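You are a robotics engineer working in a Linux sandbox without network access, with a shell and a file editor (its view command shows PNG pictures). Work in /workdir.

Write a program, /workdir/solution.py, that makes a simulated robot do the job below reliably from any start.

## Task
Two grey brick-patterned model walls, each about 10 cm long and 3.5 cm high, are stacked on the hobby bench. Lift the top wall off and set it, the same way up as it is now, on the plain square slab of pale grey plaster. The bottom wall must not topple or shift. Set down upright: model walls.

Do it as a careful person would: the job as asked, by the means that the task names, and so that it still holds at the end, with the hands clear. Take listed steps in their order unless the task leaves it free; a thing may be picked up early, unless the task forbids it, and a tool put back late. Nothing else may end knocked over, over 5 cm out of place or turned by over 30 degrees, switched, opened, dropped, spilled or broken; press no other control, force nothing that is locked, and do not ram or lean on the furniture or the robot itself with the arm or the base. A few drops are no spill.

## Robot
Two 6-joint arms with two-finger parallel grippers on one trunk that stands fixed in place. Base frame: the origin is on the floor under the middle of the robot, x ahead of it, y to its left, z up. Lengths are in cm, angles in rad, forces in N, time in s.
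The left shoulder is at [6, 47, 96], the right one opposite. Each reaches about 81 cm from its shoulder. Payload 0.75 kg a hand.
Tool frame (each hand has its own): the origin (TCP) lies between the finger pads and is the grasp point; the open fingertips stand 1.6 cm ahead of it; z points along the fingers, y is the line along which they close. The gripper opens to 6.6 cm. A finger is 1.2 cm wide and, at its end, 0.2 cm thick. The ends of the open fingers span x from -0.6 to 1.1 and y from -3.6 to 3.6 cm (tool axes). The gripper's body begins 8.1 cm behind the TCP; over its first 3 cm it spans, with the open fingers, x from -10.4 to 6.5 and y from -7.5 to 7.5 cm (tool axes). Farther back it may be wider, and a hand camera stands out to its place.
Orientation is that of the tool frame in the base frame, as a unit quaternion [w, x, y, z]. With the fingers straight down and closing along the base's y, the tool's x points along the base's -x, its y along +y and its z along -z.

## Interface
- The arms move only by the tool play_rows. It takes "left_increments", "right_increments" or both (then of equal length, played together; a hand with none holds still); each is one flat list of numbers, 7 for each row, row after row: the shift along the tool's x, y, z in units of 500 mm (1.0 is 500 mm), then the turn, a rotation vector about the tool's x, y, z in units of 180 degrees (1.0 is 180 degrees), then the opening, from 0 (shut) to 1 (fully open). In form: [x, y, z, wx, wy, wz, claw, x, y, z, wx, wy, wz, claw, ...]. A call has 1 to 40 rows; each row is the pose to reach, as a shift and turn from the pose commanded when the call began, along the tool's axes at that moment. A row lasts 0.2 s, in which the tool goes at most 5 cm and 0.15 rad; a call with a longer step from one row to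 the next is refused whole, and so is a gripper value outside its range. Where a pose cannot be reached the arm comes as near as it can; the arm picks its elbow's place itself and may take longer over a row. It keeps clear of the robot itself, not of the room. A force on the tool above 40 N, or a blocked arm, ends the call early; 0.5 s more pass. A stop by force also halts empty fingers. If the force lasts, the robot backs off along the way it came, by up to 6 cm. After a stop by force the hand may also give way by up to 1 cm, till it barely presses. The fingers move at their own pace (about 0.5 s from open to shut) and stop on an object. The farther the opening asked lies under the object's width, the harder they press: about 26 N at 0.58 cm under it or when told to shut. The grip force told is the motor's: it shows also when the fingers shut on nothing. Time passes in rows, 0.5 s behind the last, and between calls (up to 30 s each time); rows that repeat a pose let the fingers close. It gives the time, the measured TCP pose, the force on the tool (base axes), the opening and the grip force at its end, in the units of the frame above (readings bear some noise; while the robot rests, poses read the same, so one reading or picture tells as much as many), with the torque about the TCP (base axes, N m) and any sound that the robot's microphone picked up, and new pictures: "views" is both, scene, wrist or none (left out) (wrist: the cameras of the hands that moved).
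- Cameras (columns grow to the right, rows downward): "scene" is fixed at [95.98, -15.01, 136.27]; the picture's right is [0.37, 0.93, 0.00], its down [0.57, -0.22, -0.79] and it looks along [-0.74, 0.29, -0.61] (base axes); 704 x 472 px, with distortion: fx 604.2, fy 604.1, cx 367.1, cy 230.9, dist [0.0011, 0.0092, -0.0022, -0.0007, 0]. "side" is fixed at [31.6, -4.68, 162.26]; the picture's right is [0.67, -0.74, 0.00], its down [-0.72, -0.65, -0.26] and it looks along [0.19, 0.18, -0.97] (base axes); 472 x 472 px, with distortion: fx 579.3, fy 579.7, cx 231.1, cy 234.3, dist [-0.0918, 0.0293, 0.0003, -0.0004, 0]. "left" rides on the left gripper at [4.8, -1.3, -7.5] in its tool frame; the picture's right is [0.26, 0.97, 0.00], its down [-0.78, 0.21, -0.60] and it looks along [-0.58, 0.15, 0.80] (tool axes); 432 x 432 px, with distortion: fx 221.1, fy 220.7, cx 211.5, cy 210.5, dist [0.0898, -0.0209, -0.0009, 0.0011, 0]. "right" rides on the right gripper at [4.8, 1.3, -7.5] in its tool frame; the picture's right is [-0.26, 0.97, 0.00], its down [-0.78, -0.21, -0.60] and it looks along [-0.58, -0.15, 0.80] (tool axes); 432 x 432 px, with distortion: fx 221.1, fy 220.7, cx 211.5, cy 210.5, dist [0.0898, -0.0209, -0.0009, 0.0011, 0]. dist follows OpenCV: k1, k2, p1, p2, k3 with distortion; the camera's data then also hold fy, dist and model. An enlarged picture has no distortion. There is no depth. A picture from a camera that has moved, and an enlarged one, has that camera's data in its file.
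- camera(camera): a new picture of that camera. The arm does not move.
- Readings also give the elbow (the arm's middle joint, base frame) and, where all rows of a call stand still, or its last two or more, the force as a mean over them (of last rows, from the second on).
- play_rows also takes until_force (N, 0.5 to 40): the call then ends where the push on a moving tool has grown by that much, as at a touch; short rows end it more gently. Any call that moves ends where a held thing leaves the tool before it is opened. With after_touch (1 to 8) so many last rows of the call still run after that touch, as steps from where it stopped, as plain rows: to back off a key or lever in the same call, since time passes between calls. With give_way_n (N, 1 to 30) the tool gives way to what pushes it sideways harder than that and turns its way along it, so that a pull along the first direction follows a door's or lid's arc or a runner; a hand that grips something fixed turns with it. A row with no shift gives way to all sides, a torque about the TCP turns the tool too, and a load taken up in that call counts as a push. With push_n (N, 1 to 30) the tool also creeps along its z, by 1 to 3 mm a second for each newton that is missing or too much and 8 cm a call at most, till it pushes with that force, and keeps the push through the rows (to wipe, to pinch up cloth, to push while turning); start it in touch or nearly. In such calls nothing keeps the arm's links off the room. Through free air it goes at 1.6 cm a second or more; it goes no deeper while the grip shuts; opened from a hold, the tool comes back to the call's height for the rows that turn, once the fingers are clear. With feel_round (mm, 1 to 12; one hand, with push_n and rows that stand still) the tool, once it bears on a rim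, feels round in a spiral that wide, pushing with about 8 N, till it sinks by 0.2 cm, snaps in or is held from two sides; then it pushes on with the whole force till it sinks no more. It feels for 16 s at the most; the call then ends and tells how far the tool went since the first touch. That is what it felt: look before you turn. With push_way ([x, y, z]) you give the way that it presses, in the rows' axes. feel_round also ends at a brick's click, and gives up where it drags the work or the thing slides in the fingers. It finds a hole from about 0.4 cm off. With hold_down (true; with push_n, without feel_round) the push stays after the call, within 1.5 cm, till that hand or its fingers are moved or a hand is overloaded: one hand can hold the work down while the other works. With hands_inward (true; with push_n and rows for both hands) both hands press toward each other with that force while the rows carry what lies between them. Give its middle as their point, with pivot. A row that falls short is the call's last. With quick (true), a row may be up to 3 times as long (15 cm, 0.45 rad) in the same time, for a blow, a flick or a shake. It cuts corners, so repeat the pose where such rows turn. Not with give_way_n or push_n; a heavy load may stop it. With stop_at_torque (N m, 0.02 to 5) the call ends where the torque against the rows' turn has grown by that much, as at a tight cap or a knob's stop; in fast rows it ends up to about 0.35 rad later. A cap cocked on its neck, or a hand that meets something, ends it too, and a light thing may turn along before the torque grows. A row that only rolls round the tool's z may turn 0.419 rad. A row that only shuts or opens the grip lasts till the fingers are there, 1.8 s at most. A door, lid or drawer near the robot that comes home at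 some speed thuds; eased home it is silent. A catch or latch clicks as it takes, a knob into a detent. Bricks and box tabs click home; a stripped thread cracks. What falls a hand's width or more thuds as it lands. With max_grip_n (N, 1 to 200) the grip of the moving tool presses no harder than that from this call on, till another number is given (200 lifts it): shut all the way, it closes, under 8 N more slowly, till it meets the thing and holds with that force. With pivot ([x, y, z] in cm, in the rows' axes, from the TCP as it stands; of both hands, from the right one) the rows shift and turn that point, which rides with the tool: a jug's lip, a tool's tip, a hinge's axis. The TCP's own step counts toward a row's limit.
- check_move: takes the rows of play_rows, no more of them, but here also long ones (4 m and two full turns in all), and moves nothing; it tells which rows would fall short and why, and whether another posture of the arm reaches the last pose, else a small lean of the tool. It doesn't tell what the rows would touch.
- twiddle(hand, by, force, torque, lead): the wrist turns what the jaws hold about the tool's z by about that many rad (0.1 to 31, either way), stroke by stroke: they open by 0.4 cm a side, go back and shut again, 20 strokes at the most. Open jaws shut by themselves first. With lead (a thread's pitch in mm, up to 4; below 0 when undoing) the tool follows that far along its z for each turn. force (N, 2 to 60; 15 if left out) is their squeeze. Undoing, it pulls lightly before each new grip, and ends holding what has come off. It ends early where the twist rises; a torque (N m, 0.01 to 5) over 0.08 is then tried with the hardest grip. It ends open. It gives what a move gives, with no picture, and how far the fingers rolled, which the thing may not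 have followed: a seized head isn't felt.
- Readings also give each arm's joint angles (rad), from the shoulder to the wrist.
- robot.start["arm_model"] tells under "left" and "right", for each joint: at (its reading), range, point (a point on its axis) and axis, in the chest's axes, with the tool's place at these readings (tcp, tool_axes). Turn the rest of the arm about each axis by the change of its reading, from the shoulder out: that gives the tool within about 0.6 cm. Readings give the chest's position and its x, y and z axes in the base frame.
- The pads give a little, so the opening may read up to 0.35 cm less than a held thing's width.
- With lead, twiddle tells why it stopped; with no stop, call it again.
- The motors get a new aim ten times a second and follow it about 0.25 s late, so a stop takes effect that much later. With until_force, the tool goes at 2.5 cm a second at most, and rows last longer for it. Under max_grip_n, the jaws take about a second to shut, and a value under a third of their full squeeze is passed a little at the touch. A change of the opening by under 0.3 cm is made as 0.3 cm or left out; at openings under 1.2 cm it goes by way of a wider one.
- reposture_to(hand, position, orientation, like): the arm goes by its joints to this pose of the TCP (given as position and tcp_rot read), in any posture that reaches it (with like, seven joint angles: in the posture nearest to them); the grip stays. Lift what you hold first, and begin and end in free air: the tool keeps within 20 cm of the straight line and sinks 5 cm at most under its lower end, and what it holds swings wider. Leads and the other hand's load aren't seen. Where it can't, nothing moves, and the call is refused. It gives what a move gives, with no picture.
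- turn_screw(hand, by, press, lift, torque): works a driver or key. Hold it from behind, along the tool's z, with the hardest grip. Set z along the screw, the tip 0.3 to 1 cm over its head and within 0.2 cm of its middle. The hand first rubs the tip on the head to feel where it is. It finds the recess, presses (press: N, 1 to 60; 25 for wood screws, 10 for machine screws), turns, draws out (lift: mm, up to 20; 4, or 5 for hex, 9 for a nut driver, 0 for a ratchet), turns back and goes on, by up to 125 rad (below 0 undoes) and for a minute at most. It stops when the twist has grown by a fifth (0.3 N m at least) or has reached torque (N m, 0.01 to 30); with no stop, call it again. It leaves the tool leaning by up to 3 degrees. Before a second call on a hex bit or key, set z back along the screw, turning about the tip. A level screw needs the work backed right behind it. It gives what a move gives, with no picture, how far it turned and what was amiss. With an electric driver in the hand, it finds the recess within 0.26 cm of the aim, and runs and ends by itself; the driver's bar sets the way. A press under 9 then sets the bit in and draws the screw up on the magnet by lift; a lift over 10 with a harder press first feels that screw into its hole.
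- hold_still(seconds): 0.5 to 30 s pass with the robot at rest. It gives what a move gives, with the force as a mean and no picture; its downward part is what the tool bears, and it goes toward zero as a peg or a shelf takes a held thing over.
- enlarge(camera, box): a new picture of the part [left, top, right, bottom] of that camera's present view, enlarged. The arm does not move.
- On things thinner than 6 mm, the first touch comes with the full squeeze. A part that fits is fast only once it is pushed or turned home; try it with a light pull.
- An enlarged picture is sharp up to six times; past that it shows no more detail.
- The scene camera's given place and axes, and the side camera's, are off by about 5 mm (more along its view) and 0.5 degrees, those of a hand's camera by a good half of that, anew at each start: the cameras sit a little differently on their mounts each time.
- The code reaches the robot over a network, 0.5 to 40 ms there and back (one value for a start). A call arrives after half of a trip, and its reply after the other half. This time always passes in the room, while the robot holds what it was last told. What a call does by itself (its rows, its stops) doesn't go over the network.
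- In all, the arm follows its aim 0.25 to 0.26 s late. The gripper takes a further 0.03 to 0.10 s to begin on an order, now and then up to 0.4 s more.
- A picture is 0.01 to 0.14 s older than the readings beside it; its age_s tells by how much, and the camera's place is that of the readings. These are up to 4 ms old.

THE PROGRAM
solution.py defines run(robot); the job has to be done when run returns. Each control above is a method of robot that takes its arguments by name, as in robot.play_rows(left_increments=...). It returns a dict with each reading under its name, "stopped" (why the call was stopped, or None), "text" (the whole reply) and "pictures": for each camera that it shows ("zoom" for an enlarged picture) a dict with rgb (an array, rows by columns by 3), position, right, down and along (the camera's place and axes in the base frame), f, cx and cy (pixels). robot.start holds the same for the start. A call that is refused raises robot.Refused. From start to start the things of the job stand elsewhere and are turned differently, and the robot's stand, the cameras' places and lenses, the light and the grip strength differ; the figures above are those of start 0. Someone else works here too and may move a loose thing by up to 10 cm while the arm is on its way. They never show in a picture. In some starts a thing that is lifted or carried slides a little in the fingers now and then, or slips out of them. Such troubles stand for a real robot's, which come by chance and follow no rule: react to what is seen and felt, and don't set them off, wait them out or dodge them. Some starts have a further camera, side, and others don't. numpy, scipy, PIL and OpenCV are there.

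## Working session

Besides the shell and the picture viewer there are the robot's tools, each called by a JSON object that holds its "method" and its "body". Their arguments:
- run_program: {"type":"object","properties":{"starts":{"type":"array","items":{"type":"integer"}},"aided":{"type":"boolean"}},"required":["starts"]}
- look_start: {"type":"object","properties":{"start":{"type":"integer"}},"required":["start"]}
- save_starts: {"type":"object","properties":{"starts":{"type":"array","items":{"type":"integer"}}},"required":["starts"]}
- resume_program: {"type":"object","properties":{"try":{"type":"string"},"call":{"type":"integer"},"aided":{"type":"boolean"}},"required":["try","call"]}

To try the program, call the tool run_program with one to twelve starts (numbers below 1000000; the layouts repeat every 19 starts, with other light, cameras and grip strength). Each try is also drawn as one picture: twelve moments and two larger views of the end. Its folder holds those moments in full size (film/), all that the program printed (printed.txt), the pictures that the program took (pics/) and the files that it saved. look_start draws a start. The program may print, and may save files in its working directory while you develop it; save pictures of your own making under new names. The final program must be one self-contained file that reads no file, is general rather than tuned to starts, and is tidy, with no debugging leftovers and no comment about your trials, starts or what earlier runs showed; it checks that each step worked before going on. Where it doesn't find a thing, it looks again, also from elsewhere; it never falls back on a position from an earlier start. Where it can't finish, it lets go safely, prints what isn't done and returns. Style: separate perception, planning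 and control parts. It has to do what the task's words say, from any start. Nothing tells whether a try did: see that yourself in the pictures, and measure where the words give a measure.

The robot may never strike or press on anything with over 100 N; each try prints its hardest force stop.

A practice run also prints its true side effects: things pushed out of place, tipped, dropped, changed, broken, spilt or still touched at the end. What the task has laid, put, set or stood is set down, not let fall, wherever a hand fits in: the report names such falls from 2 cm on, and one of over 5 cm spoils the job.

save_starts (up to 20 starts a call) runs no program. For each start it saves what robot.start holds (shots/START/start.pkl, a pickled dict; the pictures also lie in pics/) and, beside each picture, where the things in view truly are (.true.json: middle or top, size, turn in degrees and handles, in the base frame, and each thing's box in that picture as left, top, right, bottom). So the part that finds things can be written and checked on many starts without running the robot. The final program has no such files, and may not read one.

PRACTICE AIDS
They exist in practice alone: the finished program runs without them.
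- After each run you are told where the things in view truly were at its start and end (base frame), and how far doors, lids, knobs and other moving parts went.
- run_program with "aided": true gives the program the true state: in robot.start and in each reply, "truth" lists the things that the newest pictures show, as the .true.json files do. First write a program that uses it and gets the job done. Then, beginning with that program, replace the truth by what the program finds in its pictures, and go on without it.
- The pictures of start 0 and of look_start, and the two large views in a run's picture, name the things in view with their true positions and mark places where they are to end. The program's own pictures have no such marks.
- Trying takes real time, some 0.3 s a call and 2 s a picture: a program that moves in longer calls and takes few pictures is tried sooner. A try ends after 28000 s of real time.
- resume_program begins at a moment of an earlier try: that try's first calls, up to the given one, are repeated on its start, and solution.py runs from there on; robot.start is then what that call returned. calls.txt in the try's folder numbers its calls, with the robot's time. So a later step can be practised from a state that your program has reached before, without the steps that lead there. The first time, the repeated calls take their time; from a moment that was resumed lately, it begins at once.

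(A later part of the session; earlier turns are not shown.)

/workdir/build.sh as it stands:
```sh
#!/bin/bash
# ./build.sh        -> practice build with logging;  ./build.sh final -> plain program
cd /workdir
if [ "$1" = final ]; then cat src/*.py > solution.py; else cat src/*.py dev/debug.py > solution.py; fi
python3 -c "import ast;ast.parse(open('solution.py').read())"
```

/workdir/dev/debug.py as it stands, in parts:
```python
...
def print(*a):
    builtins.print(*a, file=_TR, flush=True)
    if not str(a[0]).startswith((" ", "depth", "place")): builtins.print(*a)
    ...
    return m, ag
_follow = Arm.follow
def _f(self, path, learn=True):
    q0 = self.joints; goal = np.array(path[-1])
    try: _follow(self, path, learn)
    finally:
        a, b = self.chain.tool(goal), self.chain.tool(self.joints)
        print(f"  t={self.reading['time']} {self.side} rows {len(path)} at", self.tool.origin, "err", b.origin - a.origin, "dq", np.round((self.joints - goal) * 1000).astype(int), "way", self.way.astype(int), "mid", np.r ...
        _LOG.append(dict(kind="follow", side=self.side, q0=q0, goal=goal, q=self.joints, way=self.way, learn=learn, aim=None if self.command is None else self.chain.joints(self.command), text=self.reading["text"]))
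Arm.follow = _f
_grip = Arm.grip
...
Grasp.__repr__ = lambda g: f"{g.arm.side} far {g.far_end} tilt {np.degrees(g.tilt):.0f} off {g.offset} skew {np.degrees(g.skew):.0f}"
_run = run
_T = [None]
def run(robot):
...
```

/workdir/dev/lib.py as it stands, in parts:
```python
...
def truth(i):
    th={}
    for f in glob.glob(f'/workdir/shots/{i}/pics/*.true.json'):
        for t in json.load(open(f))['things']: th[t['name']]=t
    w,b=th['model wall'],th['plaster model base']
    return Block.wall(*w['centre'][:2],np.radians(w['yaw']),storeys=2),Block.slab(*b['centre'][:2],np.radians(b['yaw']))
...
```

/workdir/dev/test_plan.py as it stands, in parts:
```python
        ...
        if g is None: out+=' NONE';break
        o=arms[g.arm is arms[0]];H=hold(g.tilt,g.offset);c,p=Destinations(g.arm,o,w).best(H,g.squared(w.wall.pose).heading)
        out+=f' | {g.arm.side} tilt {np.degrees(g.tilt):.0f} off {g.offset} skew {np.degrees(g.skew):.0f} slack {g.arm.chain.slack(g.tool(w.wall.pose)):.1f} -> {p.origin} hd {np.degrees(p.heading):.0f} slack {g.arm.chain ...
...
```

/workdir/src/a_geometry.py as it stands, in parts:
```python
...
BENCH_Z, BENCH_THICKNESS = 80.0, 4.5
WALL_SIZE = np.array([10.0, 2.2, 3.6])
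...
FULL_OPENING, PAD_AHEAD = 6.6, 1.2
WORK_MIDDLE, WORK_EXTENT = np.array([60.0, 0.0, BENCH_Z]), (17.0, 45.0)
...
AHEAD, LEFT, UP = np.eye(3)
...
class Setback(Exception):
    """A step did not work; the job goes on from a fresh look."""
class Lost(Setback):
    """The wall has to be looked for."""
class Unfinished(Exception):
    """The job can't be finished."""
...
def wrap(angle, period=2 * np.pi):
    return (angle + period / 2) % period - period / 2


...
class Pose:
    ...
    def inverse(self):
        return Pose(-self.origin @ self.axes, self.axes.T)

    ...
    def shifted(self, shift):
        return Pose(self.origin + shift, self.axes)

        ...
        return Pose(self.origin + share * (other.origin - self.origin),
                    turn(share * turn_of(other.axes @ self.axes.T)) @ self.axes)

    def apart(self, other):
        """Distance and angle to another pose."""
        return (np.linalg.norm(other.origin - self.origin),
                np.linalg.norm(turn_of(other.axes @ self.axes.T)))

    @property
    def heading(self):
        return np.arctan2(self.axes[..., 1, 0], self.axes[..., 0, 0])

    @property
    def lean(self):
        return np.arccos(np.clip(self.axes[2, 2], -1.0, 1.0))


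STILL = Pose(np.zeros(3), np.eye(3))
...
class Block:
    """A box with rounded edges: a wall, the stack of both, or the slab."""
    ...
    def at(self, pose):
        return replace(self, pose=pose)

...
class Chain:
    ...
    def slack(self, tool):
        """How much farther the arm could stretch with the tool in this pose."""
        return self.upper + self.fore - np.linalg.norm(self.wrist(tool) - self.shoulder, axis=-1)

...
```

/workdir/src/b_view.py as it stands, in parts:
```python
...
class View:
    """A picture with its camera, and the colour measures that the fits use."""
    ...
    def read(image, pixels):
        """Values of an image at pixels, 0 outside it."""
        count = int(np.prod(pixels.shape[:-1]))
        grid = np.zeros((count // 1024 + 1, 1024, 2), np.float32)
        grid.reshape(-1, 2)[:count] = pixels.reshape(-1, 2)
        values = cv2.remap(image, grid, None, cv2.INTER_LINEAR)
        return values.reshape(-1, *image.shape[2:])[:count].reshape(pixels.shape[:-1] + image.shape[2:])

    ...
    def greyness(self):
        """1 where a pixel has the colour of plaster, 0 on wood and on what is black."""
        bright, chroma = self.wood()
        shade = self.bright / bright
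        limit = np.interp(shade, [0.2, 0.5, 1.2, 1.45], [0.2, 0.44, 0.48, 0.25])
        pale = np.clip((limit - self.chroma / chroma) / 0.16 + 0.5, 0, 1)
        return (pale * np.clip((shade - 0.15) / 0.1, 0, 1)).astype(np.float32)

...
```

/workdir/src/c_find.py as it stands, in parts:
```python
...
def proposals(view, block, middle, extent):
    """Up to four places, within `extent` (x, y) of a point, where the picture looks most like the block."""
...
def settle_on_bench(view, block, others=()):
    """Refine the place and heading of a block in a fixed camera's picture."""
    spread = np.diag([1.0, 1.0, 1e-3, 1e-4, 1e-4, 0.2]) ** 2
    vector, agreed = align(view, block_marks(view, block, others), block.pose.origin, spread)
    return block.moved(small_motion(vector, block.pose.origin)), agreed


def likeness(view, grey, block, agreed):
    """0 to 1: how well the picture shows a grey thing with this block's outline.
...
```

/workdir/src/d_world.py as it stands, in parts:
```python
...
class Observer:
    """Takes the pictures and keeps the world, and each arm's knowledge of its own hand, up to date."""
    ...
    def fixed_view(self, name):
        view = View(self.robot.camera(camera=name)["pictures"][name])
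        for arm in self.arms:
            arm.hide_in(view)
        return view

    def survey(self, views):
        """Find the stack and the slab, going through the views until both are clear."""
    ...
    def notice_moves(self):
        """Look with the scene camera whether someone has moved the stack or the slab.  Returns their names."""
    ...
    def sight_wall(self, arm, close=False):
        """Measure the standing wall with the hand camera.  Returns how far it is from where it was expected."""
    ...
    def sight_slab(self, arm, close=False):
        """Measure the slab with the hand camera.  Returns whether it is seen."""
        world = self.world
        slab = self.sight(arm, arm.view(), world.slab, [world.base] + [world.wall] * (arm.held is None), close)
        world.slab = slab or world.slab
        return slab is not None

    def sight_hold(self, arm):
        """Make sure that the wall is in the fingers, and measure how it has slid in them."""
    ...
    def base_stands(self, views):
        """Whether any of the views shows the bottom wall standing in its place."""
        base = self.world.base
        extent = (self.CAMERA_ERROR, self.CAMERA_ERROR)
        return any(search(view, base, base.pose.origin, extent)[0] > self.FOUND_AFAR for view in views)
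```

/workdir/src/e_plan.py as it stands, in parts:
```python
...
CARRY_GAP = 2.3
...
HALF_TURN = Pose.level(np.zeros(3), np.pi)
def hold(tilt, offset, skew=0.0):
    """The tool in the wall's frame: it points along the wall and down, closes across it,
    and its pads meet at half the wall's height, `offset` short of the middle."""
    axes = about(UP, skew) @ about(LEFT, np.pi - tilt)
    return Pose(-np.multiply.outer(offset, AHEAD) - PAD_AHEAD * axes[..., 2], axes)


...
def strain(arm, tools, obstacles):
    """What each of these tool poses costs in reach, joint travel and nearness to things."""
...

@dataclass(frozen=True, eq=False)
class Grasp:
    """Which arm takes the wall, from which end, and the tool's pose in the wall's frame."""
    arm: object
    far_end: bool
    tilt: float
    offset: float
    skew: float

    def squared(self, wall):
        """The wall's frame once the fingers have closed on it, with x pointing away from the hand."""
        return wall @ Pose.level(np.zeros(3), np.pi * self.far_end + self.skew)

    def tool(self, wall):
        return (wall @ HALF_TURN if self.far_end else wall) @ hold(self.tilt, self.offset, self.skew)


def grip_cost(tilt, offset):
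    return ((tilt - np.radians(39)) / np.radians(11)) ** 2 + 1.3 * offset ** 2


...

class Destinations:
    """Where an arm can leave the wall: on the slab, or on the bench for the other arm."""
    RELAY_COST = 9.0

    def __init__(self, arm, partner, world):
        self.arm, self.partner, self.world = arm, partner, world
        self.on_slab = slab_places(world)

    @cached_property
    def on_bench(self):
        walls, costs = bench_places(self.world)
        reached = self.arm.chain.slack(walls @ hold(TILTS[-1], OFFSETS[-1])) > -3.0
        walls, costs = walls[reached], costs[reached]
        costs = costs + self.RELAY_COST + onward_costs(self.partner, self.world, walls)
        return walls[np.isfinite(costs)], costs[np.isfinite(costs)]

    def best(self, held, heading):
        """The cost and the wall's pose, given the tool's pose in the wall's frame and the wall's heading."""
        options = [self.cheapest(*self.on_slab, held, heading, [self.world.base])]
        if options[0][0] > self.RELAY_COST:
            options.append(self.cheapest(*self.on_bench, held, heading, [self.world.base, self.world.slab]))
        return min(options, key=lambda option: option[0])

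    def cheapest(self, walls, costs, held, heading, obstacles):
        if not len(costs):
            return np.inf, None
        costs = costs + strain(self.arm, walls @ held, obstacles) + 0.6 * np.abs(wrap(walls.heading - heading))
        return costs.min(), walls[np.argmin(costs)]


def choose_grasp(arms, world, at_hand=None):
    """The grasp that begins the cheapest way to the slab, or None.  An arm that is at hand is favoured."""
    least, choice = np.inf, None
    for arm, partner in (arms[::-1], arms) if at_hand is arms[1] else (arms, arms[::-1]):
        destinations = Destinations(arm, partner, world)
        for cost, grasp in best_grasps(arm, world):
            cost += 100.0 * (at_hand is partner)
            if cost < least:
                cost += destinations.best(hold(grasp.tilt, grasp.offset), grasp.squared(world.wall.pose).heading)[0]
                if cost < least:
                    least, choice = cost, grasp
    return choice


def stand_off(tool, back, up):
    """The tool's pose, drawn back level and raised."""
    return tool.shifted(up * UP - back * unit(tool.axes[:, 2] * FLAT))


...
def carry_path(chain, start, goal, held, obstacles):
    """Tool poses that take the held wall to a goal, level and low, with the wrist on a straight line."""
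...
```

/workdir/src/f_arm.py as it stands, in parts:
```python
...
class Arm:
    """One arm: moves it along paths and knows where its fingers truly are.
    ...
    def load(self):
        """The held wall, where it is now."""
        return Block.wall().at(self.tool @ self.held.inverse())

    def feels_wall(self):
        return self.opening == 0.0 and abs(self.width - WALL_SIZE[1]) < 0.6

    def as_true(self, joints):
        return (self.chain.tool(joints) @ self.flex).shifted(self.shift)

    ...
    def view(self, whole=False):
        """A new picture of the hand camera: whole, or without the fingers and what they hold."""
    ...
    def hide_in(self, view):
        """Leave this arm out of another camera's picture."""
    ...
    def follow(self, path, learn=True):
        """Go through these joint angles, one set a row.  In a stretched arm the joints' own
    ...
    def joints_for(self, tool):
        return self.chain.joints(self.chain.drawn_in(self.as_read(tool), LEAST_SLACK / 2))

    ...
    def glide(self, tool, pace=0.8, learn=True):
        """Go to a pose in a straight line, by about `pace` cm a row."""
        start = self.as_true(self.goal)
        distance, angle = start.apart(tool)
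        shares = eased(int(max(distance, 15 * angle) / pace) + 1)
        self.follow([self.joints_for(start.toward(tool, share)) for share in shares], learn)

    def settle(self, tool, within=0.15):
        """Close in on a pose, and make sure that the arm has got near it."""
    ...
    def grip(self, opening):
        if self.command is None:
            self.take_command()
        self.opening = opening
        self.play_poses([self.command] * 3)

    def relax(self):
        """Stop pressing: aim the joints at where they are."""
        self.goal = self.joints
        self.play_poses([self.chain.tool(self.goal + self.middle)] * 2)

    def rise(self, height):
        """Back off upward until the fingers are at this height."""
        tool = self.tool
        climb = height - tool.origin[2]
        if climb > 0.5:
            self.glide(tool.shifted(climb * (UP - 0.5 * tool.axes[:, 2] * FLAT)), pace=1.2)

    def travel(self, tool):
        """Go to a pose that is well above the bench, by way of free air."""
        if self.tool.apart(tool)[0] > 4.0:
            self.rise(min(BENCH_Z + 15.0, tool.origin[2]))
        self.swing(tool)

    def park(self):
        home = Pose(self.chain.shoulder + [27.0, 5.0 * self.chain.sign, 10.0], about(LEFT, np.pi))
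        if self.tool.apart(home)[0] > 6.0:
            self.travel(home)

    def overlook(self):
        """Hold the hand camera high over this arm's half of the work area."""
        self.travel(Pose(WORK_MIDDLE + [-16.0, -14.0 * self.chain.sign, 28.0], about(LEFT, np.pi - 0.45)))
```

```bash
cd /workdir && sed -i 's/+ 1.3 \* offset \*\* 2/+ 2.8 * offset ** 2/' src/e_plan.py && cat > src/g_job.py <<'E'


class Job:
    """The steps of the job, each checked before the next, and the ways back from a setback."""
    ROUNDS = 8
    FAR, NEAR = (10.0, 8.0), (3.0, 3.5)
    HOVER, TOUCH_LAG = 2.5, 0.45

    def __init__(self, robot):
        self.arms = [Arm(robot, side) for side in ("left", "right")]
        self.observer = Observer(robot, self.arms)
        self.world = None
        self.arm = self.arms[0]

    @property
    def partner(self):
        return self.arms[self.arm is self.arms[0]]

    def do(self):
        self.world = self.observer.survey(self.outlooks())
        setback = None
        for _ in range(self.ROUNDS):
            try:
                if setback:
                    self.recover(setback)
                    setback = None
                if self.arm.held is None and self.world.wall_on_slab:
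                    return self.finish()
                if self.arm.held is None:
                    self.take()
                self.deliver()
            except Setback as trouble:
                print(f"Setback: {trouble}.")
                setback = trouble
        raise Unfinished("there were too many setbacks")

    def outlooks(self):
        """Views of the bench from afar, each from elsewhere or with the arms out of the way."""
        yield from map(self.observer.fixed_view, self.observer.fixed)
        for arm in self.arms:
            arm.park()
        yield from map(self.observer.fixed_view, self.observer.fixed)
        for arm in self.arms:
            arm.overlook()
            yield arm.view()
            arm.park()

    # -------------------------------------------------------------- taking

    def plan_grasp(self, at_hand=None):
        grasp = choose_grasp(self.arms, self.world, at_hand)
        if grasp is None:
            raise Unfinished("no arm can bring the wall to the slab")
        if at_hand not in (None, grasp.arm):
            raise Setback("the wall is out of this arm's reach")
        return grasp

    def look_at_wall(self, close=False):
        if self.observer.sight_wall(self.arm, close) > (1.0 if close else 2.5):
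            raise Setback("the wall has been moved")

    def take(self):
        """Approach in stages, with a look at each, grip the wall and lift it."""
        world, grasp = self.world, self.plan_grasp()
        arm = self.arm = grasp.arm
        self.partner.park()
        arm.travel(stand_off(grasp.tool(world.wall.pose), *self.FAR))
        if "stack" in self.observer.notice_moves():
            raise Setback("the stack has been moved")
        self.look_at_wall()
        arm.glide(stand_off(self.plan_grasp(arm).tool(world.wall.pose), *self.NEAR), pace=1.2)
        self.look_at_wall()
        grasp = self.plan_grasp(arm)
        arm.settle(stand_off(grasp.tool(world.wall.pose), *self.NEAR), within=0.4)
        arm.settle(grasp.tool(world.wall.pose), within=0.2)
        self.look_at_wall(close=True)
        arm.settle(grasp.tool(world.wall.pose))
        arm.grip(grasp.loose_opening)
        arm.grip(0.0)
        if not arm.feels_wall():
            raise Lost("the fingers did not close on the wall")
        arm.held, world.stacked = grasp.squared(world.wall.pose).inverse() @ arm.tool, False
        arm.glide(arm.tool.shifted(CARRY_GAP * UP), pace=0.5)

    # ---------------------------------------------------------- delivering

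    def deliver(self):
        """Carry the wall to the slab, or to the bench for the other arm, and stand it there."""
        arm, world, observer = self.arm, self.world, self.observer
        observer.sight_hold(arm)
        observer.notice_moves()
        for _ in range(4):
            place = self.plan_place()
            self.carry(place)
            observer.sight_hold(arm)
            if "slab" in observer.notice_moves():
                continue
            if not place.on_slab:
                break
            if not observer.sight_slab(arm):
                raise Setback("the slab is not where it was")
            if arm.load.pose.apart(place.pose(world).shifted(self.HOVER * UP))[0] < 1.5:
                break
        else:
            raise Setback("the slab is hard to come at")
        arm.glide(place.pose(world).shifted(1.5 * UP) @ arm.held)
        observer.sight_hold(arm)
        if place.on_slab:
            observer.sight_slab(arm, close=True)
        self.set_down(place.pose(world))
        self.let_go()
        self.look_at_result(place)

    def plan_place(self):
        arm = self.arm
        place = Destinations(arm, self.partner, self.world).best(arm.held, arm.load.pose.heading)
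        if not np.isfinite(place.cost):
            raise Unfinished("there is no place within reach to stand the wall")
        return place

    def carry(self, place):
        arm, world = self.arm, self.world
        goal = place.pose(world).shifted(self.HOVER * UP) @ arm.held
        path = carry_path(arm.chain, arm.as_true(arm.goal), goal, arm.held, [world.base, world.slab])
        arm.follow([arm.joints_for(tool) for tool in path])

    def set_down(self, place):
        """Lower the wall in small steps till the arm stops following: then the wall is borne."""
        arm = self.arm
        goal = place @ arm.held
        arm.glide(goal.shifted(UP))
        for height in np.arange(0.6, -2.0, -0.3):
            arm.glide(goal.shifted(height * UP), learn=False)
            reached = arm.tool.origin[2] - goal.origin[2]
            if reached - height > self.TOUCH_LAG and reached < 0.9:
                arm.relax()
                self.world.wall = self.world.wall.at(place)
                return
        raise Setback("nothing bears the wall where it should")

    def let_go(self):
        """Open gently and draw the fingers back from the wall."""
        arm = self.arm
        arm.grip(WALL_SIZE[1] + 0.8)
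        arm.grip(FULL_OPENING)
        arm.held = None
        arm.glide(stand_off(arm.tool, 3.0, 4.0))
        arm.glide(stand_off(arm.tool, 7.0, 5.0), pace=1.2)

    def look_at_result(self, place):
        self.observer.sight_wall(self.arm)
        if place.on_slab:
            self.observer.sight_slab(self.arm)

    # -------------------------------------------------- setbacks and the end

    def recover(self, setback):
        arm = self.arm
        if arm.held is not None and arm.feels_wall():
            arm.rise(arm.tool.origin[2] + 1.5)
            return
        if arm.held is not None:
            self.world.wall, arm.held = arm.load, None
        arm.grip(FULL_OPENING)
        arm.rise(BENCH_Z + 14.0)
        if isinstance(setback, Lost):
            arm.glide(stand_off(arm.tool, 4.0, 0.0))
            arm.view()
            self.observer.fixed_view("scene")
            raise Unfinished("lost")

    def finish(self):
        self.arm.park()
        if not self.observer.base_stands(self.outlooks()):
            print("The bottom wall can't be seen standing in its place.")
        print("The top wall stands on the slab.")

    def give_up(self):
        """Put down what is held and take the hands away."""


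def run(robot):
    job = Job(robot)
    try:
        job.do()
    except (Unfinished, Setback, robot.Refused) as reason:
        print(f"Not done: the top wall does not stand on the slab, since {reason}.")
        job.give_up()
E
python3 - <<'E'
s=open('/workdir/src/e_plan.py').read()
s=s.replace('''    def tool(self, wall):
        return (wall @ HALF_TURN''','''    @property
    def loose_opening(self):
        """An opening at which the fingers are just clear of the wall."""
        return WALL_SIZE[1] + 1.0 + 4.0 * abs(self.skew)

    def tool(self, wall):
        return (wall @ HALF_TURN''')
s=s.replace('''class Destinations:''','''@dataclass(frozen=True, eq=False)
class Place:
    """A pose for the wall; one on the slab is kept in the slab's frame, so that it follows new sightings."""
    cost: float
    on_slab: bool = False
    local: Pose = STILL

    def pose(self, world):
        return world.slab.pose @ self.local if self.on_slab else self.local


class Destinations:''')
i=s.index('    def best(self, held, heading):'); j=s.index('def choose_grasp')
s=s[:i]+'''    def best(self, held, heading):
        """The cheapest place, given the tool's pose in the wall's frame and the wall's heading."""
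        base, slab = self.world.base, self.world.slab
        cost, wall = self.cheapest(*self.on_slab, held, heading, [base])
        options = [Place(cost, True, slab.pose.inverse() @ wall)]
        if cost > self.RELAY_COST:
            cost, wall = self.cheapest(*self.on_bench, held, heading, [base, slab])
            options.append(Place(cost, False, wall))
        return min(options, key=lambda place: place.cost)

    def cheapest(self, walls, costs, held, heading, obstacles):
        if not len(costs):
            return np.inf, STILL
        costs = costs + strain(self.arm, walls @ held, obstacles) + 0.6 * np.abs(wrap(walls.heading - heading))
        return costs.min(), walls[np.argmin(costs)]


'''+s[j:]
s=s.replace("grasp.squared(world.wall.pose).heading)[0]","grasp.squared(world.wall.pose).heading).cost")
open('/workdir/src/e_plan.py','w').write(s)
t=open('/workdir/dev/test_plan.py').read()
t=t.replace("c,p=Destinations(g.arm,o,w).best(H,g.squared(w.wall.pose).heading)","P=Destinations(g.arm,o,w).best(H,g.squared(w.wall.pose).heading);c,p=P.cost,P.pose(w)")
open('/workdir/dev/test_plan.py','w').write(t)
d=open('/workdir/dev/debug.py').read()
d=d.replace('''_follow = Arm.follow
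def _f(self, path, learn=True):''','''_follow = Arm.drive
def _f(self, path, learn=True):''').replace("Arm.follow = _f","Arm.drive = _f")
d=d.replace('''"w", self.width)
''','''"w", self.width, self.reading["stopped"] or "")
        if self.reading["stopped"]: print("STOP", self.reading["stopped"][:150], "slack %.1f" % self.chain.slack(b), "w", self.width)
''')
d=d.replace('''_run = run
''','''_pg, _pp = Job.plan_grasp, Job.plan_place
def _pg2(self, at_hand=None):
    g = _pg(self, at_hand); print("  grasp", g); _S.append(g); return g
def _pp2(self):
    p = _pp(self); print("  place", p.cost, p.on_slab, p.pose(self.world).origin, np.degrees(p.pose(self.world).heading)); return p
_S = []
_lg = Job.let_go
def _lg2(self):
    print("leg:", _S[-1], "| slid", "%.1f cm %.0f deg" % (lambda d: (d[0], np.degrees(d[1])))(hold(_S[-1].tilt, _S[-1].offset).apart(self.arm.held))); _lg(self)
Job.plan_grasp, Job.plan_place, Job.let_go = _pg2, _pp2, _lg2
_search = search
def search(view, block, *a):
    r = _search(view, block, *a); print("   search", block.size, "%.2f" % r[0], r[1] and r[1].pose.origin); return r
_nm = Observer.notice_moves
def _nm2(self):
    r = _nm(self)
    if r: print("moved", r)
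    return r
Observer.notice_moves = _nm2
_ev = evidence
def evidence(*a):
    r = _ev(*a); print("     evidence %.2f" % r); return r
_run = run
''')
open('/workdir/dev/debug.py','w').write(d)
E
python3 dev/test_plan.py | grep -E "^(5|7|9|12|13|14) "; ./build.sh
```

```text
5 wall 67.2,15.0 slab [58.6 -2.8] | left tilt 54 off 0.0 skew 19 slack 2.8 -> [58.6 -2.8 83.6] hd -64 slack 3.9 c 2.6 0.0s
7 wall 58.0,5.0 slab [63.1 -8.8] | right tilt 57 off 1.4 skew -15 slack 2.6 -> [63.1 -8.8 83.6] hd 60 slack 8.4 c 0.9 0.2s
9 wall 63.0,14.8 slab [ 60.6 -15.4] | left tilt 51 off 0.0 skew 4 slack 2.5 -> [57.  -3.6 81.8] hd -70 slack 3.2 c 25.1 | right tilt 42 off 0.0 skew -30 slack 3.8 -> [ 60.6 -15.4  83.6] hd 64 slack 8.6 c 0.3 0.4s
12 wall 58.0,3.4 slab [ 64.2 -19.3] | right tilt 60 off 0.7 skew -12 slack 2.9 -> [ 64.2 -19.3  83.6] hd 56 slack 11.5 c 0.4 0.2s
13 wall 58.0,5.0 slab [ 60.7 -20.2] | left tilt 48 off 0.7 skew 0 slack 2.5 -> [52.  -7.2 81.8] hd -70 slack 4.6 c 16.9 | right tilt 39 off 0.0 skew 0 slack 3.1 -> [ 60.7 -20.2  83.6] hd 68 slack 8.7 c 0.5 0.6s
14 wall 53.9,10.0 slab [ 58.6 -10.6] | left tilt 36 off 0.0 skew 0 slack 6.4 -> [52.  -1.2 81.8] hd -80 slack 3.8 c 18.0 | right tilt 42 off 0.0 skew -2 slack 3.0 -> [ 58.6 -10.6  83.6] hd 60 slack 9.0 c 0.9 0.4s
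```

{"method": "run_program", "body": {"starts": [5,9,36,54,46,28], "aided": true}}

```text
start 5: the program ran to its end; ended at 66 s after 41 calls; force stops 0; side effects: none; picture: runs/011_start5/film.png
truly, at the start (base frame, cm): model wall middle [67.2, 15.0, 85.4], turned -90.0 degrees; plaster model base middle [58.6, -2.8, 80.9], turned 174.0 degrees; model wall middle [67.2, 15.0, 81.8], turned -90.0 degrees; dice tower middle [57.5, 79.5, 88.5], turned 0.0 degrees; nickel middle [52.9, 98.5, 80.5], turned 111.0 degrees; quarter middle [56.5, 97.9, 80.5], turned 19.0 degrees; dime middle [54.3, 102.9, 80.5], turned 44.0 degrees
truly, at the end (base frame, cm): model wall middle [58.7, -3.1, 83.6], turned -64.0 degrees; plaster model base middle [58.6, -2.8, 80.9], turned 174.0 degrees; model wall middle [67.2, 15.0, 81.8], turned -88.0 degrees
leg: left far False tilt 54 off 0.0 skew 19 | slid 0.8 cm 6 deg
The top wall stands on the slab.

start 9: the program ran to its end; ended at 114 s after 76 calls; force stops 0; side effects: none; picture: runs/011_start9/film.png
truly, at the start (base frame, cm): model wall middle [63.0, 14.8, 85.4], turned -90.0 degrees; plaster model base middle [60.6, -15.4, 80.9], turned 33.0 degrees; model wall middle [63.0, 14.8, 81.8], turned -90.0 degrees
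truly, at the end (base frame, cm): model wall middle [60.6, -15.3, 83.6], turned 0.0 degrees; plaster model base middle [60.6, -15.4, 80.9], turned 33.0 degrees; model wall middle [63.0, 14.8, 81.8], turned -90.0 degrees
truly, parts that move: battery tester slider slides from 0 (shut) to 30 (open) mm: 0 at the start, 0 to 0 on the way, 0 at the end
leg: left far False tilt 51 off 1.4 skew 4 | slid 0.2 cm 3 deg
leg: right far False tilt 48 off 0.0 skew 24 | slid 0.6 cm 1 deg
The top wall stands on the slab.

start 36: the program ran to its end; ended at 112 s after 72 calls; force stops 0; side effects: none; picture: runs/011_start36/film.png
truly, at the start (base frame, cm): model wall middle [58.0, 14.9, 85.4], turned -90.0 degrees; plaster model base middle [64.3, -12.9, 80.9], turned -18.0 degrees; model wall middle [58.0, 14.9, 81.8], turned -90.0 degrees; dice tower middle [57.5, 69.5, 88.5], turned 0.0 degrees; nickel middle [52.9, 88.5, 80.5], turned 111.0 degrees; quarter middle [56.5, 87.9, 80.5], turned 19.0 degrees; dime middle [54.3, 92.9, 80.5], turned 44.0 degrees; quarter middle [52.7, 95.9, 80.5], turned -23.0 degrees; coin dish middle [55.5, 93.5, 80.6], turned -90.0 degrees; arcade token middle [58.1, 91.3, 80.5], turned -48.0 degrees; arcade token middle [56.9, 95.1, 80.5], turned -115.0 degrees; quarter middle [53.3, 99.3, 80.5], turned -90.0 degrees; game cartridge middle [70.8, 75.0, 84.2], turned -90.0 degrees
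truly, at the end (base frame, cm): model wall middle [64.5, -12.9, 83.6], turned -136.0 degrees; plaster model base middle [64.3, -12.9, 80.9], turned -18.0 degrees; model wall middle [58.0, 14.9, 81.8], turned -90.0 degrees
leg: left far False tilt 45 off 0.0 skew 0 | slid 0.2 cm 1 deg
leg: right far True tilt 39 off 0.0 skew 0 | slid 0.5 cm 1 deg
The top wall stands on the slab.

start 54: the program ran to its end; ended at 0 s after 1 calls; force stops 0; side effects: none; picture: runs/011_start54/film.png
truly, at the start (base frame, cm): model wall middle [63.1, 10.0, 85.4], turned -90.0 degrees; plaster model base middle [64.7, -19.4, 80.9], turned -159.0 degrees; model wall middle [63.1, 10.0, 81.8], turned -90.0 degrees; dice tower middle [57.5, 74.5, 88.5], turned 0.0 degrees; dime middle [54.3, 97.9, 80.5], turned 44.0 degrees; coin dish middle [55.5, 98.5, 80.6], turned -90.0 degrees; quarter middle [52.7, 100.9, 80.5], turned -23.0 degrees; game cartridge middle [70.8, 80.0, 84.2], turned -90.0 degrees; quarter middle [53.3, 104.3, 80.5], turned -90.0 degrees; game cartridge middle [75.3, 80.0, 84.2], turned -90.0 degrees; arcade token middle [57.5, 103.5, 80.5], turned 178.0 degrees
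truly, at the end (base frame, cm): model wall middle [63.1, 10.0, 85.4], turned -90.0 degrees; plaster model base middle [64.7, -19.4, 80.9], turned -159.0 degrees; model wall middle [63.1, 10.0, 81.8], turned -90.0 degrees; dice tower middle [57.5, 74.5, 88.5], turned 0.0 degrees; dime middle [54.3, 97.9, 80.5], turned 44.0 degrees; coin dish middle [55.5, 98.5, 80.6], turned -90.0 degrees; quarter middle [52.7, 100.9, 80.5], turned -23.0 degrees; game cartridge middle [70.8, 80.0, 84.2], turned -90.0 degrees; quarter middle [53.3, 104.3, 80.5], turned -90.0 degrees; game cartridge middle [75.3, 80.0, 84.2], turned -90.0 degrees; arcade token middle [57.5, 103.5, 80.5], turned 178.0 degrees
Not done: the top wall does not stand on the slab, since no arm can bring the wall to the slab.

start 46: the program ran to its end; ended at 115 s after 74 calls; force stops 0; side effects: none; picture: runs/011_start46/film.png
truly, at the start (base frame, cm): model wall middle [58.0, 16.1, 85.4], turned -90.0 degrees; plaster model base middle [65.9, -8.0, 80.9], turned 100.0 degrees; model wall middle [58.0, 16.1, 81.8], turned -90.0 degrees
truly, at the end (base frame, cm): model wall middle [66.0, -7.9, 83.6], turned -139.0 degrees; plaster model base middle [65.9, -8.0, 80.9], turned 100.0 degrees; model wall middle [58.0, 16.1, 81.8], turned -90.0 degrees
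leg: left far False tilt 45 off 0.0 skew 0 | slid 0.1 cm 1 deg
leg: right far True tilt 42 off 0.0 skew 0 | slid 0.1 cm 1 deg
The top wall stands on the slab.

start 28: the program ran to its end; ended at 29 s after 19 calls; force stops 0; side effects: model wall is still touched; picture: runs/011_start28/film.png
truly, at the start (base frame, cm): model wall middle [63.0, 14.8, 85.4], turned -90.0 degrees; plaster model base middle [60.6, -15.4, 80.9], turned 33.0 degrees; model wall middle [63.0, 14.8, 81.8], turned -90.0 degrees
truly, at the end (base frame, cm): model wall middle [63.0, 14.8, 87.7], turned -88.0 degrees; plaster model base middle [60.6, -15.4, 80.9], turned 33.0 degrees; model wall middle [63.0, 14.8, 81.8], turned -90.0 degrees; owl figure middle [85.0, 18.0, 82.9], turned -90.0 degrees; robot figure middle [85.0, 11.5, 83.0], turned -90.0 degrees; print tray middle [85.0, 11.5, 80.6], turned -90.0 degrees; rechargeable battery middle [82.4, 29.5, 83.0], turned -90.0 degrees; golem figure middle [85.0, 5.0, 82.6], turned -90.0 degrees; rechargeable battery middle [82.4, 33.5, 83.0], turned -90.0 degrees; die middle [82.5, -3.0, 80.8], turned -90.0 degrees; rechargeable battery middle [82.4, 37.5, 83.0], turned -90.0 degrees; alkaline battery middle [86.6, 33.5, 83.0], turned -90.0 degrees; battery rack middle [84.5, 35.5, 80.9], turned -90.0 degrees; alkaline battery middle [86.6, 37.5, 83.0], turned -90.0 degrees; rechargeable battery middle [82.4, 41.5, 83.0], turned -90.0 degrees; die middle [83.5, -8.0, 80.8], turned -70.0 degrees
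Not done: the top wall does not stand on the slab, since there is no place within reach to stand the wall.
```

```bash
cd /workdir && grep -E "search|grasp|place" runs/011_start54/trace.txt runs/011_start28/trace.txt | head -30; ls runs/011_start9/film runs/011_start9/pics | head -60; python3 - <<'E'
import cv2,numpy as np,glob
fs=sorted(glob.glob('runs/011_start9/pics/*scene.png'))[1:3]+sorted(glob.glob('runs/011_start46/pics/*scene.png'))[4:5]+sorted(glob.glob('runs/011_start5/pics/*scene.png'))[2:3]
ims=[cv2.resize(cv2.imread(f),(704,472)) for f in fs]
cv2.imwrite('v.png',np.vstack([np.hstack(ims[:2]),np.hstack(ims[2:])]))
E
```

```text
runs/011_start54/trace.txt:   search [10.   2.2  7.2] 0.63 [ 75.3  -45.82  83.6 ]
runs/011_start54/trace.txt:   search [9.  9.  1.8] 1.00 [ 65.41 -19.41  80.9 ]
runs/011_start28/trace.txt:   search [10.   2.2  7.2] 0.93 [63.15 14.86 83.6 ]
runs/011_start28/trace.txt:   search [9.  9.  1.8] 0.80 [ 61.03 -15.28  80.9 ]
runs/011_start28/trace.txt:  grasp left far False tilt 54 off 0.7 skew 2
runs/011_start28/trace.txt:   search [10.   2.2  7.2] 0.91 [63.16 14.86 83.6 ]
runs/011_start28/trace.txt:   search [9.  9.  1.8] 0.75 [ 61.58 -14.92  80.9 ]
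runs/011_start28/trace.txt:  grasp left far False tilt 57 off 0.7 skew 4
runs/011_start28/trace.txt:  grasp left far False tilt 57 off 0.7 skew 4
runs/011_start28/trace.txt:   search [9.  9.  1.8] 0.75 [ 61.58 -14.92  80.9 ]
runs/011_start28/trace.txt:Not done: the top wall does not stand on the slab, since there is no place within reach to stand the wall.
runs/011_start9/film:
00_0s.png
01_5s.png
02_19s.png
03_27s.png
04_34s.png
05_52s.png
06_63s.png
07_75s.png
08_82s.png
09_92s.png
10_109s.png
11_114s.png

runs/011_start9/pics:
000_left.json
000_left.png
000_right.json
000_right.png
000_scene.json
000_scene.png
000_side.json
000_side.png
001_scene.json
001_scene.png
008_scene.json
008_scene.png
009_left.json
009_left.png
011_left.json
011_left.png
015_left.json
015_left.png
021_left.json
021_left.png
022_scene.json
022_scene.png
025_left.json
025_left.png
026_scene.json
026_scene.png
028_left.json
028_left.png
040_left.json
040_left.png
047_scene.json
047_scene.png
048_right.json
048_right.png
050_right.json
050_right.png
056_right.json
056_right.png
065_right.json
065_right.png
066_scene.json
066_scene.png
068_right.json
068_right.png
069_scene.json
```

View /workdir/v.png

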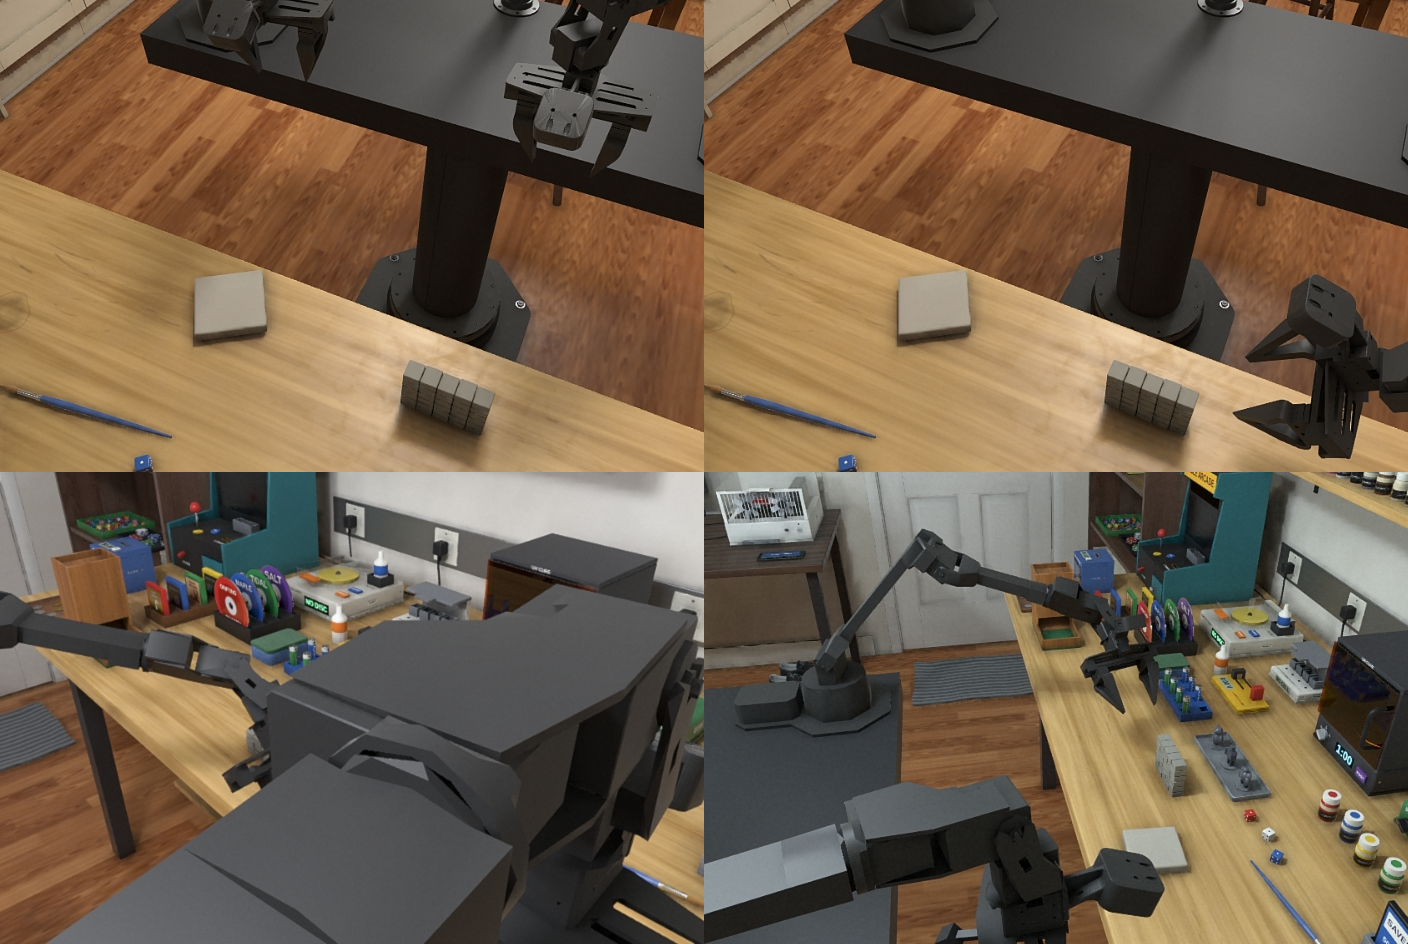

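```bash
cd /workdir && cat > dev/t6.py <<'E'
exec(open('/workdir/dev/lib.py').read())
from types import SimpleNamespace as NS
res={}
for i in range(60):
    s=pickle.load(open(f'shots/{i}/start.pkl','rb'));T=truth(i)
    arms=[Arm(NS(start=s),k) for k in('left','right')]
    for cam in('scene','side'):
        if cam not in s['pictures']: continue
        v=View(s['pictures'][cam])
        for a in arms: a.hide_in(v)
        g=v.greyness()
        for name,m,t in zip(('stack','slab'),(Block.wall(storeys=2),Block.slab()),T):
            tr,fa=0,(0,None)
            for guess in proposals(v,m,WORK_MIDDLE,WORK_EXTENT):
                b,ag=settle_on_bench(v,guess);sc=likeness(v,g,b,ag)
                if np.linalg.norm(b.pose.origin-t.pose.origin)<3.5: tr=max(tr,sc)
                elif sc>fa[0]: fa=(sc,b.pose.origin)
            res.setdefault((cam,name),[]).append((tr,fa[0]))
            if (cam=='scene' and tr<.75) or fa[0]>.6: print(i,cam,name,'true %.2f false %.2f'%(tr,fa[0]),fa[1],t.pose.origin)
for k,a in res.items(): print(k,len(a),np.percentile(a,[0,10,25,50,90,100],axis=0).T)
E
time python3 dev/t6.py
```

```text
2 scene stack true 0.75 false 0.22 [ 43.25 -13.14  83.6 ] [61.7 15.  83.6]
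5 side stack true 0.92 false 0.66 [76.96 42.51 83.6 ] [67.2 15.  83.6]
6 side slab true 0.92 false 0.61 [ 51.4  -15.77  80.9 ] [ 55.9 -15.6  80.9]
7 scene stack true 1.00 false 0.63 [77.53 16.29 83.6 ] [58.   5.  83.6]
8 scene stack true 0.65 false 0.54 [46.73 20.03 83.6 ] [58.  16.1 83.6]
16 scene stack true 0.73 false 0.39 [50.19 19.63 83.6 ] [63.1 10.  83.6]
18 scene slab true 0.98 false 0.67 [ 44.73 -35.16  80.9 ] [ 60.4 -13.8  80.9]
18 side stack true 0.94 false 0.69 [ 76.76 -45.15  83.6 ] [53.7 10.  83.6]
19 side stack true 1.00 false 0.69 [76.83 19.29 83.6 ] [54.7 15.  83.6]
20 scene slab true 0.65 false 0.00 None [62.9 -4.4 80.9]
21 scene slab true 0.62 false 0.00 None [53.5  0.2 80.9]
30 scene slab true 0.75 false 0.00 None [59.8  1.5 80.9]
30 side stack true 0.94 false 0.74 [58.32 27.68 83.6 ] [58.  23.7 83.6]
31 scene slab true 0.98 false 0.65 [ 44.28 -26.39  80.9 ] [ 64.2 -19.3  80.9]
34 scene stack true 0.71 false 0.45 [ 73.11 -43.77  83.6 ] [58.  12.8 83.6]
34 scene slab true 0.81 false 0.66 [ 44.82 -24.71  80.9 ] [55.4  0.  80.9]
35 scene slab true 0.74 false 0.00 None [ 64.7 -19.4  80.9]
36 scene stack true 0.00 false 0.00 None [58.  14.9 83.6]
36 scene slab true 0.00 false 0.00 None [ 64.3 -12.9  80.9]
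38 scene stack true 0.58 false 0.26 [48.07 19.93 83.6 ] [54.7 15.  83.6]
40 scene slab true 0.67 false 0.00 None [53.5  0.2 80.9]
42 scene slab true 0.71 false 0.00 None [ 65.1 -11.2  80.9]
44 scene slab true 0.98 false 0.66 [ 43.62 -40.06  80.9 ] [ 55.9 -15.6  80.9]
44 side stack true 0.99 false 0.83 [76.64 12.48 83.6 ] [53.9 15.  83.6]
48 scene slab true 0.96 false 0.66 [ 44.36 -30.98  80.9 ] [ 58.1 -12.4  80.9]
53 scene slab true 0.67 false 0.00 None [55.4  0.  80.9]
54 scene stack true 0.00 false 0.66 [77.71 12.62 83.6 ] [63.1 10.  83.6]
54 side stack true 0.98 false 0.64 [77.23 32.64 83.6 ] [63.1 10.  83.6]
59 scene slab true 0.74 false 0.00 None [53.5  0.2 80.9]
('scene', 'stack') 60 [[0.   0.75 0.83 0.89 0.95 1.  ]
 [0.   0.19 0.26 0.37 0.52 0.66]]
('scene', 'slab') 60 [[0.   0.73 0.82 0.91 0.99 1.  ]
 [0.   0.   0.   0.   0.57 0.67]]
('side', 'stack') 60 [[0.74 0.85 0.89 0.97 1.   1.  ]
 [0.3  0.33 0.36 0.44 0.6  0.83]]
('side', 'slab') 60 [[0.   0.9  0.96 1.   1.   1.  ]
 [0.   0.   0.   0.   0.46 0.61]]
real	0m55.659s
user	0m54.962s
sys	0m0.967s
```

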